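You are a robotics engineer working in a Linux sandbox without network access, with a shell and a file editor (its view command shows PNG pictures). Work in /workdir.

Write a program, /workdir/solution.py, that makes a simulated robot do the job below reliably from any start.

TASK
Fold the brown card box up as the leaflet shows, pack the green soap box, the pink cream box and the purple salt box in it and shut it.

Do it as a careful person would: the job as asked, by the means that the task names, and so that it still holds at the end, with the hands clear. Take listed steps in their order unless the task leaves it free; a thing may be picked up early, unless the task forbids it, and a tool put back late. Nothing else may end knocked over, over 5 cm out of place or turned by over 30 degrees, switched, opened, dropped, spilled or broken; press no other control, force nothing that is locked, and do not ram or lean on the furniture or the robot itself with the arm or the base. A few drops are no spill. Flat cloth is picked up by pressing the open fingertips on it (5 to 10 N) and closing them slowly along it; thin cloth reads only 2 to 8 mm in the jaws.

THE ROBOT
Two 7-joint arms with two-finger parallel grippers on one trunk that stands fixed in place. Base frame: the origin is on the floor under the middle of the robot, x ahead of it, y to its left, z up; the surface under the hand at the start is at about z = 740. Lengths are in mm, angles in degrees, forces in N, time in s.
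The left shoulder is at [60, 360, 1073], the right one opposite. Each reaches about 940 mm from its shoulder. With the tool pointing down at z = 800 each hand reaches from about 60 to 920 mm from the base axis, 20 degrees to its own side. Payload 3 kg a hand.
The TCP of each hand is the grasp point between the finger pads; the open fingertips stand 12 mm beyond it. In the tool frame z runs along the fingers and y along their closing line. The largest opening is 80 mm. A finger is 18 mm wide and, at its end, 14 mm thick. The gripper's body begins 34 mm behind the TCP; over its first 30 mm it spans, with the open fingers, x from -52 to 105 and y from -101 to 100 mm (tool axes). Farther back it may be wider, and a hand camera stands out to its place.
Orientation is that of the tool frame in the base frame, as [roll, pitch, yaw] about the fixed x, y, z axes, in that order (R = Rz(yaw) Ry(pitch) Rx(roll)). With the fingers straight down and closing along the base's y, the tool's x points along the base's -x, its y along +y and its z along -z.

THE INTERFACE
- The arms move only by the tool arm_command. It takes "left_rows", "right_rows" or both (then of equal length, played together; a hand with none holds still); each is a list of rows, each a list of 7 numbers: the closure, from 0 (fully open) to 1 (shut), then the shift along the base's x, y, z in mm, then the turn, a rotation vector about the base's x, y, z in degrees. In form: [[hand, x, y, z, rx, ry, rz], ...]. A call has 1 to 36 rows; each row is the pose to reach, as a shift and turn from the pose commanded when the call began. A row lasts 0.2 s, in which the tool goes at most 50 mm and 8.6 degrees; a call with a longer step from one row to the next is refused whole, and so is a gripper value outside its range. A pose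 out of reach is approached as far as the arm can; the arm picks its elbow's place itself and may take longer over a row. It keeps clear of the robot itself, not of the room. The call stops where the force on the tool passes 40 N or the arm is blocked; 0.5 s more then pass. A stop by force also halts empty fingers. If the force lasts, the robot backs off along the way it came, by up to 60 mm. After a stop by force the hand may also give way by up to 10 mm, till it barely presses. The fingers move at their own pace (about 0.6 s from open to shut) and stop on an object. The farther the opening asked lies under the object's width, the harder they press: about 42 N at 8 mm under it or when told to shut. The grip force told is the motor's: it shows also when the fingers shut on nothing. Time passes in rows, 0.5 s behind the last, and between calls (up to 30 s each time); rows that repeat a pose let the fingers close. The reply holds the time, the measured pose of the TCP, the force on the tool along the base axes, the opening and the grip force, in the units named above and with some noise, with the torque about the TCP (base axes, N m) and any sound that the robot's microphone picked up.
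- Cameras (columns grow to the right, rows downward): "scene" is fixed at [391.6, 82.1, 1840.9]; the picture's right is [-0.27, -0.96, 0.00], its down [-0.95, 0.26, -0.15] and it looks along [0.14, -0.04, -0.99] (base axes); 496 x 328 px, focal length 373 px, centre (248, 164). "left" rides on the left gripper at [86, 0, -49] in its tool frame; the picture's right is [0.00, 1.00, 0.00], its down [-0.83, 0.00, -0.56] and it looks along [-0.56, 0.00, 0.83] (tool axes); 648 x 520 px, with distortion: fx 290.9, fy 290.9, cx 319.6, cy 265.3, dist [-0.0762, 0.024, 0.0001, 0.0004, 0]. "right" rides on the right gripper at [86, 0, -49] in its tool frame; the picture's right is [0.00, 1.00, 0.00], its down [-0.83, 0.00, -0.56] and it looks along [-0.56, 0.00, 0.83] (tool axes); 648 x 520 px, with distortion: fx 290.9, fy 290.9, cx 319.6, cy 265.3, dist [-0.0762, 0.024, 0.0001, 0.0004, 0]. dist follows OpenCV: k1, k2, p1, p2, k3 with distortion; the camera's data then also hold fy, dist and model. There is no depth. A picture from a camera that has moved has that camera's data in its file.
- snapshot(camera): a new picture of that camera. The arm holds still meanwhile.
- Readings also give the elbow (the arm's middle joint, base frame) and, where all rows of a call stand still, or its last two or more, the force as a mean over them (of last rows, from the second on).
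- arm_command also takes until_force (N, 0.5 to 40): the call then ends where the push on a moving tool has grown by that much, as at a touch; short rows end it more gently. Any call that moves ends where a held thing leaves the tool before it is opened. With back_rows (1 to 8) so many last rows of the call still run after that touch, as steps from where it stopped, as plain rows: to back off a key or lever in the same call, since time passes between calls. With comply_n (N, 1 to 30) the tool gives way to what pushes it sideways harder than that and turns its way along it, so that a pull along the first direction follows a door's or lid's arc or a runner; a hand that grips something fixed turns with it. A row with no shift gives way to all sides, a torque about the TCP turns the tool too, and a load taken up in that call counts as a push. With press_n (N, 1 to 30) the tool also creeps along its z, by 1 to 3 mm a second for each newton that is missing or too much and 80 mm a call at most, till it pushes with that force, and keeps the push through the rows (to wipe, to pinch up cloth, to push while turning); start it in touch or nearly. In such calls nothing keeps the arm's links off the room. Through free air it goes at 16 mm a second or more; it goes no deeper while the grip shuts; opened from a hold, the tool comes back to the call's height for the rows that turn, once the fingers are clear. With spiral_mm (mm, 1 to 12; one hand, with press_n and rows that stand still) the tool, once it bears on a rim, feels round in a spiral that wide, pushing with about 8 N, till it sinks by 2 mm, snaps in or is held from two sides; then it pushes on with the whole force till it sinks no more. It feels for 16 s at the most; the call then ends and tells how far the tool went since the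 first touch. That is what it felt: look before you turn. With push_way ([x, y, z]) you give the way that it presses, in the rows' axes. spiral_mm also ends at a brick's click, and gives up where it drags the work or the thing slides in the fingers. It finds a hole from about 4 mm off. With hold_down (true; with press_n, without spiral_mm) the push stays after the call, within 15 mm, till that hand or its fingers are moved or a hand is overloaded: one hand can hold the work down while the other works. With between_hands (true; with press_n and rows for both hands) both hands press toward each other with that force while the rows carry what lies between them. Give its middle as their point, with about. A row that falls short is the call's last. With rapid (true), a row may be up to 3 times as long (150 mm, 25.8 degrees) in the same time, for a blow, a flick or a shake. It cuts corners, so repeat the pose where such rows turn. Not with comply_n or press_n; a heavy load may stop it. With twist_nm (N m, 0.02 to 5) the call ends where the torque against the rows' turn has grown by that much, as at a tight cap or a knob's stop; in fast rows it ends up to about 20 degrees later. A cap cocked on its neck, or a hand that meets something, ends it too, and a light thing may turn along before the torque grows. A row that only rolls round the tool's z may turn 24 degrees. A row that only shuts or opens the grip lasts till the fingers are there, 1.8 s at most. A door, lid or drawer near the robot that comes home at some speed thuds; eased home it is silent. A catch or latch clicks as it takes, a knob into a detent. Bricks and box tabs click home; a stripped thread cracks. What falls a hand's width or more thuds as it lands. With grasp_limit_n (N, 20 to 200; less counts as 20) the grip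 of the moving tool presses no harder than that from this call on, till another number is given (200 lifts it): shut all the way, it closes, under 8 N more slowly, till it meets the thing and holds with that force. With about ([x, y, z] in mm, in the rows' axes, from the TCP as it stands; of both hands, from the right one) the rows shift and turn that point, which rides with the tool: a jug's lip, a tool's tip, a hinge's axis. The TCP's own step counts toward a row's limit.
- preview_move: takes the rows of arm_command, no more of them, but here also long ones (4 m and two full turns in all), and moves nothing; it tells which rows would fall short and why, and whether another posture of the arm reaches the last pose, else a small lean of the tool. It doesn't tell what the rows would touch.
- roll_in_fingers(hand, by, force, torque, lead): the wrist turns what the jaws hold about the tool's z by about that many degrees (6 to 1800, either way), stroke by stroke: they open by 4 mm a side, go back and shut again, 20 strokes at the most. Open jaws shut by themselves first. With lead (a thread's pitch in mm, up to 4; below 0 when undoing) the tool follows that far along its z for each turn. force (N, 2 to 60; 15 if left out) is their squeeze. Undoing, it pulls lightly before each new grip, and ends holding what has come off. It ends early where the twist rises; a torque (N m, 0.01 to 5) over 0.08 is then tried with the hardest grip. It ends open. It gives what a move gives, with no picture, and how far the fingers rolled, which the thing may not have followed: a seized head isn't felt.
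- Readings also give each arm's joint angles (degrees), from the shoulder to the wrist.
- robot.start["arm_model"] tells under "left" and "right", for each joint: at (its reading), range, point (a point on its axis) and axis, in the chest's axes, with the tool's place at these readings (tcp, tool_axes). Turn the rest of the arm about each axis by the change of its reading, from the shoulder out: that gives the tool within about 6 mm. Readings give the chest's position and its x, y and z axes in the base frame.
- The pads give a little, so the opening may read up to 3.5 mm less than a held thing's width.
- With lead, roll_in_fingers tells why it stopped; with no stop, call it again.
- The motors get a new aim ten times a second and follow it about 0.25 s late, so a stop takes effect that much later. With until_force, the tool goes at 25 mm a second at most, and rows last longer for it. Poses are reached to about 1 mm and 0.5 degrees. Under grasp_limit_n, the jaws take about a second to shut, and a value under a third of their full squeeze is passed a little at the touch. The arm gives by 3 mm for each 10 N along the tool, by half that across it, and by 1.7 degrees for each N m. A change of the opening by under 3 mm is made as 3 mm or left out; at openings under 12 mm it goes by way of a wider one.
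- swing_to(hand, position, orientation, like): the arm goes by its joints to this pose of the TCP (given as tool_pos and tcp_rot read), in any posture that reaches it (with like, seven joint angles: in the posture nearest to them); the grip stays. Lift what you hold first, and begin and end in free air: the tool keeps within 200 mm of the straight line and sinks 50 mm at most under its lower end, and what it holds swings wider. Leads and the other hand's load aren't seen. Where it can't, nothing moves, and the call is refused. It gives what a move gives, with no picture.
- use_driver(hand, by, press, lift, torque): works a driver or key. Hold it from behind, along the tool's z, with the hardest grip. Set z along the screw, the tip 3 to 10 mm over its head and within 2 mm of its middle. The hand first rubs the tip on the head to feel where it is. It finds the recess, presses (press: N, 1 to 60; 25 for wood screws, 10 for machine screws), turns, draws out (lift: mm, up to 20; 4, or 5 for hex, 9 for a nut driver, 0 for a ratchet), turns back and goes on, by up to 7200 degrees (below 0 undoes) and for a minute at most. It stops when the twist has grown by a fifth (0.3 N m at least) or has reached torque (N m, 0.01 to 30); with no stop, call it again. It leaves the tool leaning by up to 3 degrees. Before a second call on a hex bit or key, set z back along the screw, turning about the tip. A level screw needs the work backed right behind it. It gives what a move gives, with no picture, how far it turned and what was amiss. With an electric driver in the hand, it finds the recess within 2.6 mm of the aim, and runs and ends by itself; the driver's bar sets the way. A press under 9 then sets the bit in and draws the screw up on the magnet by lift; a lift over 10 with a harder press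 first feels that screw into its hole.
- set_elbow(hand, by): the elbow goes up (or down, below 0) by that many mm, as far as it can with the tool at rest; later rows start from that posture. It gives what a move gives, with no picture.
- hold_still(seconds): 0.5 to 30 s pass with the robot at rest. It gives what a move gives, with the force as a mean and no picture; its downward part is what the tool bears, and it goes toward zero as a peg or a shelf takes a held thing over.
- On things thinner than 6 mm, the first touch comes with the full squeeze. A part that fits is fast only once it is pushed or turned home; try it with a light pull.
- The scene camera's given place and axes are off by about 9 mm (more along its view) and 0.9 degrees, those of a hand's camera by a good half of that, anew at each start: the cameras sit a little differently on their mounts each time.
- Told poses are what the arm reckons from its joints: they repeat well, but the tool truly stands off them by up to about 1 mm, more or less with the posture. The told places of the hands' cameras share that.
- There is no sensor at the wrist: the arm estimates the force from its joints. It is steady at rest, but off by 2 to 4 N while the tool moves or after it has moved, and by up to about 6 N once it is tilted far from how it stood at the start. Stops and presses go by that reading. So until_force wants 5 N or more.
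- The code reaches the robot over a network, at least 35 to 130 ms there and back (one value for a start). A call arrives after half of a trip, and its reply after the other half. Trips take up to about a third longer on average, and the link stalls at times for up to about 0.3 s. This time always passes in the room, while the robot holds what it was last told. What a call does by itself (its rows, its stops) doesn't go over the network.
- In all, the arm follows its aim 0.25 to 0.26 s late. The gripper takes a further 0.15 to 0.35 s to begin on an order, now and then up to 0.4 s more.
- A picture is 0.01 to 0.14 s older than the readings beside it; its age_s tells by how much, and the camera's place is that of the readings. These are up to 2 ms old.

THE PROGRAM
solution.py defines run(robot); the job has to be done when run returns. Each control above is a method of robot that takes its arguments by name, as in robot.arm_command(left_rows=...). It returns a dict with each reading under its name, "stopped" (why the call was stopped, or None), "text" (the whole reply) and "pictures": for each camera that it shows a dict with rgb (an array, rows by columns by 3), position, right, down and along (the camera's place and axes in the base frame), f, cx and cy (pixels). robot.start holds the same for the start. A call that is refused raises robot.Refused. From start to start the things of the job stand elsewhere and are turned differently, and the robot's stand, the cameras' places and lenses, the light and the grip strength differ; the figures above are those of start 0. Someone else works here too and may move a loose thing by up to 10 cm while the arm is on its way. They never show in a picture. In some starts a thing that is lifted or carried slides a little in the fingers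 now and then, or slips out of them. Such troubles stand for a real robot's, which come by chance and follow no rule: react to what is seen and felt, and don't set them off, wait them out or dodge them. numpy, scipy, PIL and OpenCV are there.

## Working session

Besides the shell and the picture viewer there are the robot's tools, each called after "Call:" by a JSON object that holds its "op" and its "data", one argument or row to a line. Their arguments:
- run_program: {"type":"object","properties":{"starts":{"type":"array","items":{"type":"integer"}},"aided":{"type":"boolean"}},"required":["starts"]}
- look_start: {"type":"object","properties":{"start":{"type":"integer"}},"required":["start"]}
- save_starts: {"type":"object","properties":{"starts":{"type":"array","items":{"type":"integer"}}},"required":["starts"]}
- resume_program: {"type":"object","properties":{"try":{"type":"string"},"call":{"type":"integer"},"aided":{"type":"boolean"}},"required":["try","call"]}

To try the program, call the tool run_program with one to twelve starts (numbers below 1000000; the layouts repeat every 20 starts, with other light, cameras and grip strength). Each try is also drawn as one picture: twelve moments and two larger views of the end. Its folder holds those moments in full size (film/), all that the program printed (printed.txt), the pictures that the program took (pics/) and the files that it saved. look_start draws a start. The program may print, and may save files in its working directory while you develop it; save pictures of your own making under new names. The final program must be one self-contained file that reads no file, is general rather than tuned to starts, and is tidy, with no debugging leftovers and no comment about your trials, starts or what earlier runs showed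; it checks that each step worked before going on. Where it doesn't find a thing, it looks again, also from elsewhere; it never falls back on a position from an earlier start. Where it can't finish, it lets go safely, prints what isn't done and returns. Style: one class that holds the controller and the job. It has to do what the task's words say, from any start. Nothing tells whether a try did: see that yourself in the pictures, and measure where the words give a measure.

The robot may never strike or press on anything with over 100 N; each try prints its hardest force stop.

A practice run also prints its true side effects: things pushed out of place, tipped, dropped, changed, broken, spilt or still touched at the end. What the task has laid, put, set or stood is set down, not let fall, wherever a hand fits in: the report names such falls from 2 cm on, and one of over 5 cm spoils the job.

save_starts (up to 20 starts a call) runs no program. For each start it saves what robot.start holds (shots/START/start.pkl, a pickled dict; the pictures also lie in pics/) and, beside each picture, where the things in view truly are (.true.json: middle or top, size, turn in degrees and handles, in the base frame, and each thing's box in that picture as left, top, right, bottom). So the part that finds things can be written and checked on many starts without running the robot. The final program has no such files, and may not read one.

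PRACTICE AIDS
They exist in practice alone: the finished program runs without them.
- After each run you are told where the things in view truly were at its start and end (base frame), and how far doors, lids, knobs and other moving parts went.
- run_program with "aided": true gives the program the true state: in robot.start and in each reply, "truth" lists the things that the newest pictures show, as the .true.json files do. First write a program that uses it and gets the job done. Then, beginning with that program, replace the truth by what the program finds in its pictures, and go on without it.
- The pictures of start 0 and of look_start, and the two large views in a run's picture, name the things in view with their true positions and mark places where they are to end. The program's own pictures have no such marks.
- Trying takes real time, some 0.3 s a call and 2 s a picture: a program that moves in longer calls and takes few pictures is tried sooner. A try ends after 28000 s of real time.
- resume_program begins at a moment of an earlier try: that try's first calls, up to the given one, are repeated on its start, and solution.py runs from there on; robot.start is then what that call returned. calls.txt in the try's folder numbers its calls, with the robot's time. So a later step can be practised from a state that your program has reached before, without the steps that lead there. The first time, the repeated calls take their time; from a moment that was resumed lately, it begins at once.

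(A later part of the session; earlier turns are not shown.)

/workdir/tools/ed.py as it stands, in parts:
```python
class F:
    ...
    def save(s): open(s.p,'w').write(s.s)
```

```bash
cd /workdir && sed -n 1,330p solution.py
```

```text
"""Fold a card mailer box from its flat blank, pack three cartons in it and shut it.

Box frame: the origin is on the table under the middle of the base, Y points to the lid, X to the
side that is farther from the robot, z up. A hand's attitude is (heading, tilt, roll): heading is
the direction of its camera side, tilt leans the wrist to that side and roll along the closing
line. Lengths are in mm, angles in degrees, forces in N.
"""
import re
from contextlib import suppress
from functools import partial
from itertools import product
from types import SimpleNamespace

import cv2
import numpy as np
from scipy.optimize import least_squares
from scipy.spatial import ConvexHull
from scipy.spatial.transform import Rotation

LEFT, RIGHT = "left", "right"
NEAR, FAR = -1, 1
CARD = 3.0
TIP = 12.0  # from the TCP to the fingertips
OPEN = 80.0
HOLDING_FORCE, PEELING_FORCE = 19.0, 26.0


def vec(*values):
    return np.array(values, float)


def sin(angle):
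    return np.sin(np.radians(angle))


def cos(angle):
    return np.cos(np.radians(angle))


def spin(angle):
    return Rotation.from_euler("z", angle, degrees=True)


def attitude(angles):
    return Rotation.from_euler("xyz", (angles[2] + 180, angles[1], angles[0]), degrees=True)


def both_halves(half):
    return half + [(-x, y) for x, y in reversed(half)]


# The blank, parents first. Each panel: parent, a point on its crease, the axis it folds about, outline.
PANELS = {
    "base": (None, (0, 0), (1, 0), both_halves([(86.5, -91.5), (86.5, 91.5)])),
    "front": ("base", (0, -91.5), (-1, 0), both_halves([(86.5, -149.5), (86.5, -91.5)])),
    "top": ("front", (0, -149.5), (-1, 0), both_halves([(84, -156.3), (85, -149.5)])),
    "inner": ("top", (0, -156.3), (-1, 0),
              both_halves([(29, -213.5), (31, -216.5), (65, -216.5), (67, -213.5), (81.5, -213.5), (84, -156.3)])),
    "back": ("base", (0, 91.5), (1, 0), both_halves([(86.5, 91.5), (86.5, 149.7)])),
    "lid": ("back", (0, 149.7), (1, 0), both_halves([(83, 149.7), (83, 323)])),
    "flap": ("lid", (0, 323), (1, 0), both_halves([(77.3, 323), (66.5, 371.7)])),
}
SIDE = [(86.5, -88), (145, -88), (145, 88), (86.5, 88)]
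FRONT_EAR = [(88, -88), (143.3, -88), (143.3, -128), (133.5, -149), (88, -149)]
BACK_EAR = [(88, 88), (143.3, 88), (143.3, 127), (133.5, 147.6), (88, 147.6)]
WING = [(81.7, 154), (98, 161.3), (112, 174.7), (122, 189), (132.5, 212), (132.5, 297), (81.7, 316)]
for s in (NEAR, FAR):
    PANELS["side", s] = "base", (s * 86.5, 0), (0, -s), [(s * x, y) for x, y in SIDE]
    PANELS["front ear", s] = ("side", s), (0, -88), (-1, 0), [(s * x, y) for x, y in FRONT_EAR]
    PANELS["back ear", s] = ("side", s), (0, 88), (1, 0), [(s * x, y) for x, y in BACK_EAR]
    PANELS["wing", s] = "lid", (s * 81.7, 0), (0, -s), [(s * x, y) for x, y in WING]

# Pixel classes, told apart by their colour against the table's.
OTHER, TABLE, BROWN, GREEN, PINK, PURPLE = range(6)

# Top-down maps of the table: corner, cells along x and y, cell size.
MAP_CORNER, MAP_SHAPE, CELL = vec(150, -620), (230, 360), 4.0

# Cartons in packing order: name, size, place in the box and the hand's heading there.
CARTONS = {
    GREEN: ("green soap box", (75, 48, 22), (-38, 31), 270),
    PINK: ("pink cream box", (95, 30, 22), (8, -38), 180),
    PURPLE: ("purple salt box", (70, 45, 22), (28, 31), 180),
}
LOOKOUTS = (380, -170), (560, -330), (520, -40)
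LEAFLET_WIDTH, LEAFLET_LEAN = 420, 27

SHOULDERS = {LEFT: vec(60, 360, 1073), RIGHT: vec(60, -360, 1073)}
# A hand's outermost points, from its fingertips in the tool frame: fingers, camera, back, the palm's corners.
HAND = vec((0, 20, 0), (0, -20, 0), (105, 0, -60), (-52, 0, -60), *product((-32, 32), (-101, 101), (-46, -100)))
UPRIGHT, HOLD_BASE, HOLD_LID = (180, 0, 0), (180, -8, 0), (270, 4, 0)
# Where a hand stands to look at the box: fingertips and attitude.
FRONT_VIEW = (-30, -165, 150), (270, 0, 0), 0, OPEN
BACK_VIEW = (0, 190, 150), (90, 0, 0), 0, OPEN
SIDE_VIEW = (0, 250, 240), (90, -10, 0), 0, OPEN
LID_VIEW = (0, 340, 150), (90, 5, 0), 0, OPEN


def station(hands, supported, yaws, best, nearest=0):
    """What a stage needs of the box's place: the hands' outermost poses, points on the table, yaw and least x."""
    return SimpleNamespace(hands=hands, supported=vec(*supported), yaws=yaws, best=vec(*best), nearest=nearest)


UNDER_BASE = [(-45, -90, 0), (-45, 90, 0), (90, -90, 0)]
WALL_STATION = station(
    [(LEFT, (0, 85, 0), HOLD_BASE), (RIGHT, (0, -232, 0), UPRIGHT), (RIGHT, (164, -76, 0), (270, 10, 0)),
     (RIGHT, (163, -123, 26), (270, 12, -20)), (RIGHT, (-163, -123, 26), (270, 12, 20))],
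    [(-95, -90, 0), (-95, 130, 0), (-30, -235, 0)], (-15, 15), (500, 130, 0))
EAR_STATIONS = {s: station(
    [(RIGHT, (0, -86, 15), UPRIGHT), (LEFT, (s * 128, 98, 36), (90, 6, 0)), (LEFT, (s * 86, 135, 36), (90, 6, 0))],
    UNDER_BASE, (-30, -5), (500, 115, -20)) for s in (NEAR, FAR)}
TIPPING_STATION = station(
    [(LEFT, (0, -86, 15), UPRIGHT), (LEFT, (0, 14, 159), (180, 0, 60)), (LEFT, (0, 106, 182), (180, 0, 90)),
     (RIGHT, (28, 31, 120), UPRIGHT)], UNDER_BASE + [(-60, 300, 0)], (-20, 10), (500, 100, 0))
WING_STATION = station(
    [(RIGHT, (0, -86, 15), UPRIGHT), (RIGHT, (0, 163, 0), HOLD_LID), (LEFT, (-152, 288, 0), (90, 21, 0))],
    UNDER_BASE + [(-135, 288, 0)], (-25, -15), (520, -20, -20))
LID_STATION = station(
    [(RIGHT, (0, -86, 15), UPRIGHT), (RIGHT, (0, 163, 0), HOLD_LID), (RIGHT, (0, 324, 33), UPRIGHT),
     (LEFT, (152, 288, 0), (90, 21, 0)), (LEFT, (0, 390, 0), UPRIGHT), (LEFT, (0, 70, 45), (180, 0, 42))],
    UNDER_BASE + [(-60, 370, 0)], (-15, 5), (545, -130, 0))
# Nearer to the robot, the left wrist is stretched straight round the lid and may flip over.
SHUTTING_STATION = station(
    [(RIGHT, (0, -86, 15), UPRIGHT), (RIGHT, (0, 324, 33), UPRIGHT), (LEFT, (0, 240, 170), (150, 0, 0)),
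     (LEFT, (0, 70, 45), (180, 0, 42))], UNDER_BASE + [(-60, 320, 0)], (-10, 5), (555, -130, 0), nearest=512)


class BoxPacker:
    """Finds the blank and the cartons, and folds, packs and shuts the box with both arms."""

    def __init__(self, robot):
        self.robot, self.reading = robot, robot.start
        self.aim = {LEFT: vec(0, 0, 0, 110, 0, 0, OPEN), RIGHT: vec(0, 0, 0, 250, 0, 0, OPEN)}
        self.aim = {hand: self.measured(hand) for hand in self.aim}
        self.cast, self.mounts = {}, {camera: np.zeros(6) for camera in (LEFT, RIGHT, "scene")}
        self.rim_points = {name: self.along_outline(panel[3]) for name, panel in PANELS.items()}
        self.table, self.table_edges, self.leaflet, self.cartons = 740.0, None, None, {}
        self.box, self.folds = vec(520, 120, 0), dict.fromkeys(PANELS, 0.0)
        self.hold, self.bending, self.clicks, self.failures = None, [], 0, 0

    # ------------------------------------------------------------------ motion
    # A waypoint is the TCP's place, the attitude and the opening; an opening of NaN keeps the last one.

    def measured(self, hand):
        roll, tilt, heading = self.reading[hand + "_tcp_rot"]
        heading += 360 * round((self.aim[hand][3] - heading) / 360)
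        return vec(*self.reading[hand + "_tool_pos"], heading, tilt, roll % 360 - 180, self.aim[hand][6])

    def at(self, point, angles, finger=0, gap=np.nan):
        """Waypoint with the fingertips on a box-frame point; finger picks a spot along the closing line."""
        angles = vec(*angles) + (self.box[2], 0, 0)
        return vec(*self.world(vec(*point)) - attitude(angles).apply((0, finger, TIP)), *angles, gap)

    def tip(self, waypoint, finger=0):
        return self.local(waypoint[:3] + attitude(waypoint[3:6]).apply((0, finger, TIP)))

    def shifted(self, hand, shift=(0, 0, 0), gap=np.nan):
        return vec(*self.aim[hand][:3] + spin(self.box[2]).apply(shift), *self.aim[hand][3:6], gap)

    def opening(self, hand):
        return self.reading[hand + "_finger_gap"]

    def rows_through(self, ways, step, turn):
        """Cut the hands' ways into rows that they play together."""
        rows = {hand: [self.aim[hand]] for hand in ways}
        for index in range(max(map(len, ways.values()))):
            legs = {hand: np.nan_to_num(way[min(index, len(way) - 1)] - rows[hand][-1]) for hand, way in ways.items()}
            length = max(max(np.linalg.norm(leg[:3]) / step, np.linalg.norm(leg[3:6]) / turn) for leg in legs.values())
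            count = int(length - 1e-6) + 1
            for hand, leg in legs.items():
                start = rows[hand][-1]
                rows[hand] += [start + leg * vec(*[(k + 1) / count] * 6, 1) for k in range(count)]
        return {hand: np.array(rows[hand][1:]) for hand in ways}

    def command(self, hand, row):
        turn = attitude(row[3:6]) * attitude(self.aim[hand][3:6]).inv()
        closure = np.clip(1 - row[6] / OPEN, 0, 1)
        return vec(closure, *(row - self.aim[hand])[:3], *turn.as_rotvec(degrees=True)).tolist()

    def move(self, left=(), right=(), step=40, turn=7, carrying=False, roughly=False, **options):
        """Lead the hands through their waypoints. Tells whether a touch that was asked for ended the move.

        Card that leaves the fingers matters only when carrying, and falling short does not when going roughly.
        """
        rows = self.rows_through({hand: way for hand, way in ((LEFT, left), (RIGHT, right)) if len(way)}, step, turn)
        while all(map(len, rows.values())):
            turned = np.max([np.abs(rows[hand][:36, 3:6] - self.aim[hand][3:6]).sum(1) for hand in rows], 0)
            count = int(np.cumprod(turned < 150).sum())
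            self.reading = self.robot.arm_command(
                **{hand + "_rows": [self.command(hand, row) for row in rows[hand][:count]] for hand in rows}, **options)
            stopped, text = self.reading["stopped"], self.reading["text"]
            self.clicks += text.partition("heard:")[2].partition("\n")[0].count("click")
            if stopped and (row := re.search(r"in row (\d+)", text)):
                count = max(int(row[1]) - 1, 1)
            for hand in rows:
                self.aim[hand], rows[hand] = rows[hand][count - 1], rows[hand][count:]
            if stopped:
                self.aim = {hand: self.measured(hand) for hand in self.aim}
                if "until_force" in options and "as much as was asked" in text:
                    return True
                if carrying or "left the tool" not in text:
                    raise RuntimeError(f"a move was cut short ({stopped})")
                rows = self.rows_through(rows, step, turn)
            elif "out of reach" in text and self.resync(rows):
                if not roughly:
                    raise RuntimeError("a pose was out of reach")
                break
        return False

    def resync(self, hands):
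        """Take the measured pose as the aim of each hand that stands well off its aim; tells whether one did."""
        astray = [hand for hand in hands if np.linalg.norm((self.measured(hand) - self.aim[hand])[:6]) > 5]
        self.aim.update({hand: self.measured(hand) for hand in astray})
        return bool(astray)

    def go(self, hand, *way, **options):
        return self.move(**{hand: way}, **options)

    def wait(self, seconds):
        self.reading = self.robot.hold_still(seconds=seconds)

    def grip(self, hand, gap, rows=4, **options):
        self.go(hand, *[self.shifted(hand, gap=gap)] * rows, **options)

    def risen(self, hand, height):
        return self.shifted(hand, (0, 0, max(0, height - self.tip(self.aim[hand])[2])))

    def untwist(self, hand):
        """Swing an arm whose shoulder or wrist has flipped over back, away from the box; tells whether it did."""
        joints, usual = self.reading[hand + "_joint angles"], list(self.robot.start[hand + "_joint angles"])
        if abs(joints[0]) < 100 and (abs(joints[4]) < 90 or joints[5] > 0):
            return False
        spot = self.parked(hand)[-1]
        self.go(hand, *self.parked(hand), roughly=True)
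        with suppress(self.robot.Refused):
            self.reading = self.robot.swing_to(
                hand=hand, position=spot[:3].tolist(), like=usual,
                orientation=attitude(spot[3:6]).as_euler("xyz", degrees=True).tolist())
        self.aim[hand] = self.measured(hand)
        return True

    def parked(self, hand):
        """The way up and aside to where a hand is clear of the other's work."""
        side = 1 if hand == LEFT else -1
        aside = max(380, side * self.box[1] + 330)
        return [self.risen(hand, 130), vec(400, side * aside, self.table + 230, 180 - 50 * side, 0, 0, np.nan)]

    # ------------------------------------------------------------------ pictures

    def view_of(self, camera, picture):
        """Class every pixel by its colour against the table's, which cancels the camera's cast."""
        light = np.log(cv2.GaussianBlur(picture["rgb"].astype(np.float32), (0, 0), 0.8) + 4)
        red, green, blue = np.moveaxis(light, 2, 0)
        warm, tint = red - blue, green - (red + blue) / 2
        if camera not in self.cast:
            bluest = (warm < np.percentile(warm, 8) + 0.1) & (green > 3.7)
            self.cast[camera] = np.median(warm[bluest]), np.median(tint[bluest])
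        warm, tint = warm - self.cast[camera][0], tint - self.cast[camera][1]
        classes = np.select(
            [(warm < 0.15) & (np.abs(tint) < 0.08), (warm > 0.56) & (np.abs(tint - 0.04) < 0.1),
             (tint > 0.085) & (warm < 0.55), (tint < -0.09) & (warm > 0.42),
             (tint < -0.09) & (warm < 0.33)], [TABLE, BROWN, GREEN, PINK, PURPLE], OTHER).astype(np.uint8)
        return SimpleNamespace(
            camera=camera, warm=warm, light=light.mean(2), classes=classes, position=vec(*picture["position"]),
            axes=np.array([picture[axis] for axis in ("right", "down", "along")], float),
            focal=vec(picture["f"], picture.get("fy", picture["f"])), centre=vec(picture["cx"], picture["cy"]),
            distortion=picture.get("dist", (0, 0, 0, 0, 0)))

    def look(self, camera):
        return self.view_of(camera, self.robot.snapshot(camera=camera)["pictures"][camera])

    def eye(self, view):
        """The camera's position and axes, corrected for how it sits on its mount."""
        mount = self.mounts[view.camera]
        turn = Rotation.from_rotvec(mount[3:], degrees=True).as_matrix()
        return view.position + mount[:3] @ view.axes, turn @ view.axes

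    def project(self, view, points):
        """Pixels of base-frame points; what is out of the lens's range goes far outside the picture."""
        position, axes = self.eye(view)
        local = (points - position) @ axes.T
        depth = np.maximum(local[..., 2], np.hypot(local[..., 0], local[..., 1]) / 2.5 + 1e-6)
        x, y = local[..., 0] / depth, local[..., 1] / depth
        k1, k2, p1, p2, k3 = view.distortion
        r2 = np.minimum(x * x + y * y, 2.6)
        radial = 1 + r2 * (k1 + r2 * (k2 + r2 * k3))
        bent = (x * radial + 2 * p1 * x * y + p2 * (r2 + 2 * x * x),
                y * radial + 2 * p2 * x * y + p1 * (r2 + 2 * y * y))
        return np.stack(bent, -1) * view.focal + view.centre

    @staticmethod
    def sample(image, pixels, smooth=False):
        pixels = pixels.astype(np.float32)
        return cv2.remap(image, pixels[..., 0], pixels[..., 1], cv2.INTER_LINEAR if smooth else cv2.INTER_NEAREST)

    def from_above(self, view):
        """The view's classes on the top-down map."""
        cells = MAP_CORNER + CELL * np.moveaxis(np.indices(MAP_SHAPE), 0, -1)
        return self.sample(view.classes, self.project(view, np.dstack([cells, np.full(MAP_SHAPE, self.table)])))

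    @staticmethod
    def match(evidence, shapes_at, yaws, around=None):
        """Best (x, y, yaw) and score of a pattern on a map; shapes_at(yaw) lists weighted polygons."""
        half, best = 110, (-np.inf, None)
        padded = cv2.copyMakeBorder(evidence.astype(np.float32), half, half, half, half, cv2.BORDER_CONSTANT)
        cells = MAP_CORNER + CELL * np.moveaxis(np.indices(MAP_SHAPE), 0, -1)
        barred = False if around is None else np.linalg.norm(cells - around[:2], axis=2) > 160
        for yaw in yaws:
            pattern = np.zeros((2 * half + 1,) * 2, np.float32)
            for polygon, weight in shapes_at(yaw):
                corners = np.round(polygon[:, 1::-1] / CELL + half).astype(np.int32)
                cv2.fillPoly(pattern, [corners], weight)
            score = np.where(barred, -np.inf, cv2.matchTemplate(padded, pattern, cv2.TM_CCORR) / np.abs(pattern).sum())
            cell = np.unravel_index(score.argmax(), MAP_SHAPE)
            if score[cell] > best[0]:
                best = score[cell], vec(*cells[cell], yaw)
        return best[1], best[0]

    # ------------------------------------------------------------------ the box in pictures

    def world(self, points):
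        return spin(self.box[2]).apply(points) + (*self.box[:2], self.table)

    def local(self, points):
        return spin(-self.box[2]).apply(points - vec(*self.box[:2], self.table))

    def placements(self):
        """For each panel, the turn and shift that take it from the flat blank to its place in the box frame."""
        placed = {None: (np.eye(3), np.zeros(3))}
        for name, (parent, point, axis, _) in PANELS.items():
```

```bash
cd /workdir && cat > dev/sheet_end.py <<'EOF'
import sys, glob, os
from PIL import Image, ImageDraw
run, cam, idx, out = sys.argv[1], sys.argv[2], int(sys.argv[3]), sys.argv[4]
dirs = sorted(glob.glob(f"runs/{run}_start*"))
W, H = 400, 321
sheet = Image.new("RGB", (W * 4, H * ((len(dirs) + 3) // 4)))
for i, d in enumerate(dirs):
    files = sorted(glob.glob(f"{d}/pics/*_{cam}.png"))
    f = files[idx]
    im = Image.open(f).convert("RGB").resize((W, H))
    ImageDraw.Draw(im).text((4, 4), os.path.basename(d) + " " + os.path.basename(f), fill=(255, 0, 0))
    sheet.paste(im, (W * (i % 4), H * (i // 4)))
sheet.save(out)
EOF
python dev/sheet_end.py 075 left -2 /tmp/end_left.png; python dev/sheet_end.py 075 right -2 /tmp/end_right.png; ls runs/075_start400/pics/*.png | tr '\n' ' '; ls runs/075_start400/film
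```

```text
runs/075_start400/pics/000_left.png runs/075_start400/pics/000_right.png runs/075_start400/pics/000_scene.png runs/075_start400/pics/002_left.png runs/075_start400/pics/003_right.png runs/075_start400/pics/006_left.png runs/075_start400/pics/007_right.png runs/075_start400/pics/009_left.png runs/075_start400/pics/010_right.png runs/075_start400/pics/013_left.png runs/075_start400/pics/014_right.png runs/075_start400/pics/021_right.png runs/075_start400/pics/044_left.png runs/075_start400/pics/045_right.png runs/075_start400/pics/052_right.png runs/075_start400/pics/066_right.png runs/075_start400/pics/074_right.png runs/075_start400/pics/086_left.png runs/075_start400/pics/087_right.png runs/075_start400/pics/094_right.png runs/075_start400/pics/117_right.png runs/075_start400/pics/126_right.png runs/075_start400/pics/134_right.png runs/075_start400/pics/147_right.png runs/075_start400/pics/159_right.png runs/075_start400/pics/183_left.png runs/075_start400/pics/189_left.png runs/075_start400/pics/192_left.png runs/075_start400/pics/198_left.png runs/075_start400/pics/205_left.png runs/075_start400/pics/218_left.png runs/075_start400/pics/221_right.png runs/075_start400/pics/227_left.png runs/075_start400/pics/233_left.png runs/075_start400/pics/235_right.png runs/075_start400/pics/237_right.png runs/075_start400/pics/243_left.png runs/075_start400/pics/249_left.png runs/075_start400/pics/251_right.png runs/075_start400/pics/253_right.png runs/075_start400/pics/259_left.png runs/075_start400/pics/265_left.png runs/075_start400/pics/267_right.png runs/075_start400/pics/270_right.png runs/075_start400/pics/280_right.png runs/075_start400/pics/281_left.png runs/075_start400/pics/288_left.png runs/075_start400/pics/310_left.png runs/075_start400/pics/316_right.png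 runs/075_start400/pics/326_right.png runs/075_start400/pics/327_left.png runs/075_start400/pics/334_left.png runs/075_start400/pics/355_left.png runs/075_start400/pics/378_left.png runs/075_start400/pics/384_right.png runs/075_start400/pics/389_left.png runs/075_start400/pics/403_left.png runs/075_start400/pics/404_right.png runs/075_start400/pics/405_left.png 00_0s.png
01_26s.png
02_56s.png
03_82s.png
04_105s.png
05_133s.png
06_177s.png
07_226s.png
08_285s.png
09_354s.png
10_462s.png
11_569s.png
```

View /tmp/end_left.png

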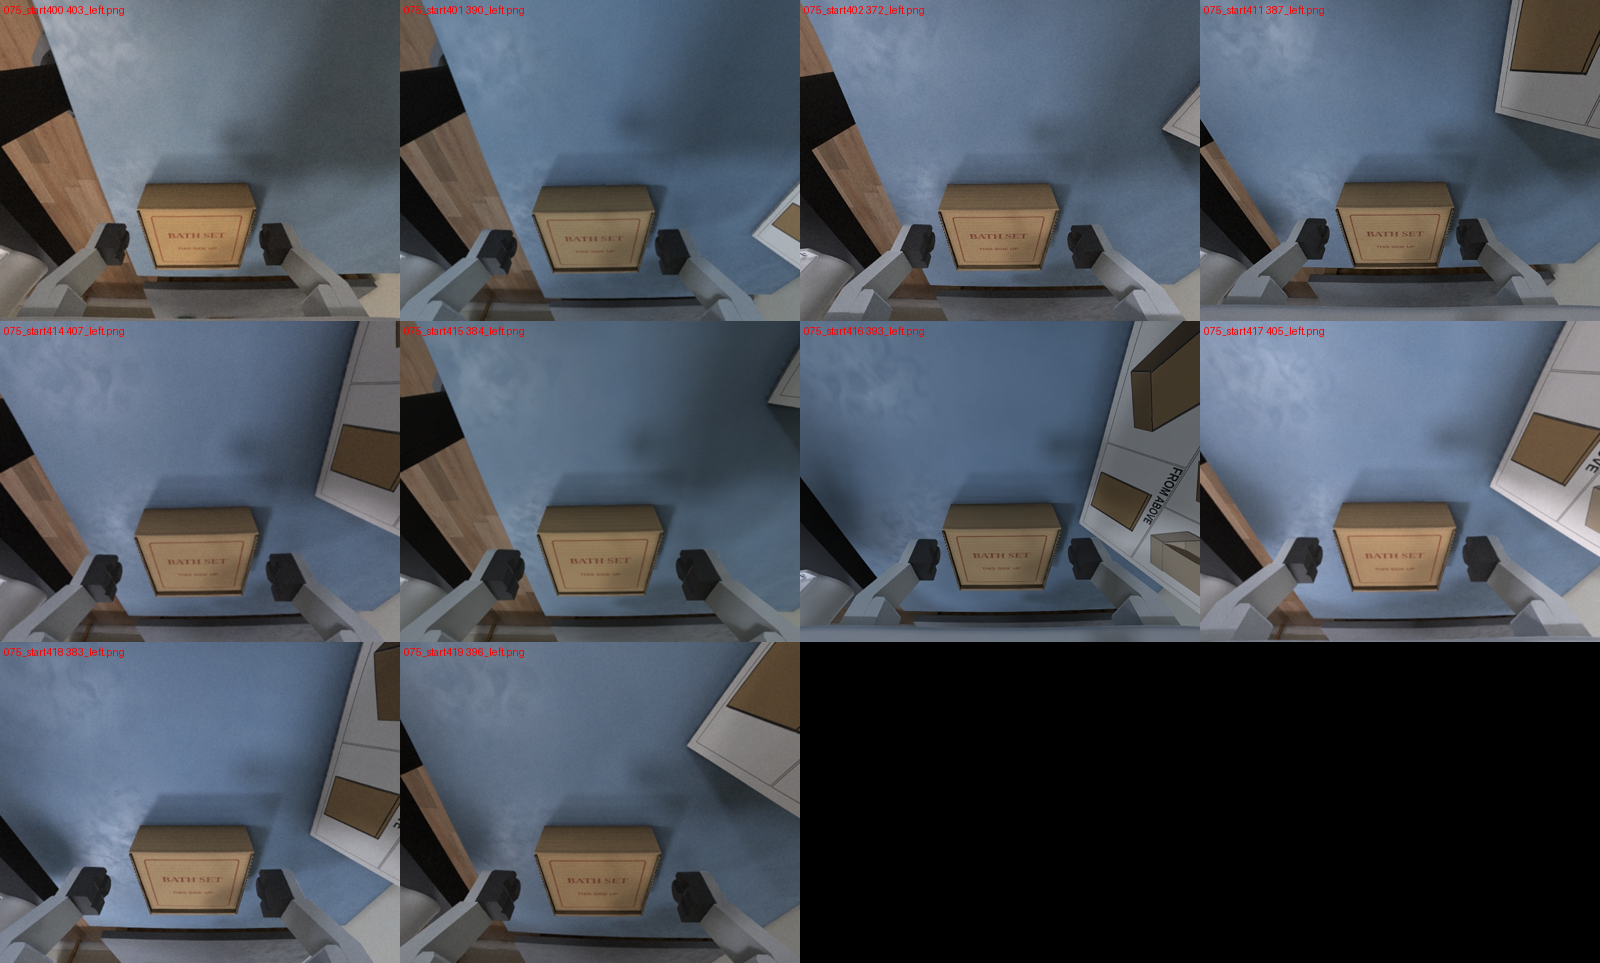

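```bash
cd /workdir && python dev/sheet_end.py 075 right -5 /tmp/end_right.png; python dev/sheet_end.py 075 right -6 /tmp/end_right2.png
```

```text
(no output)
```

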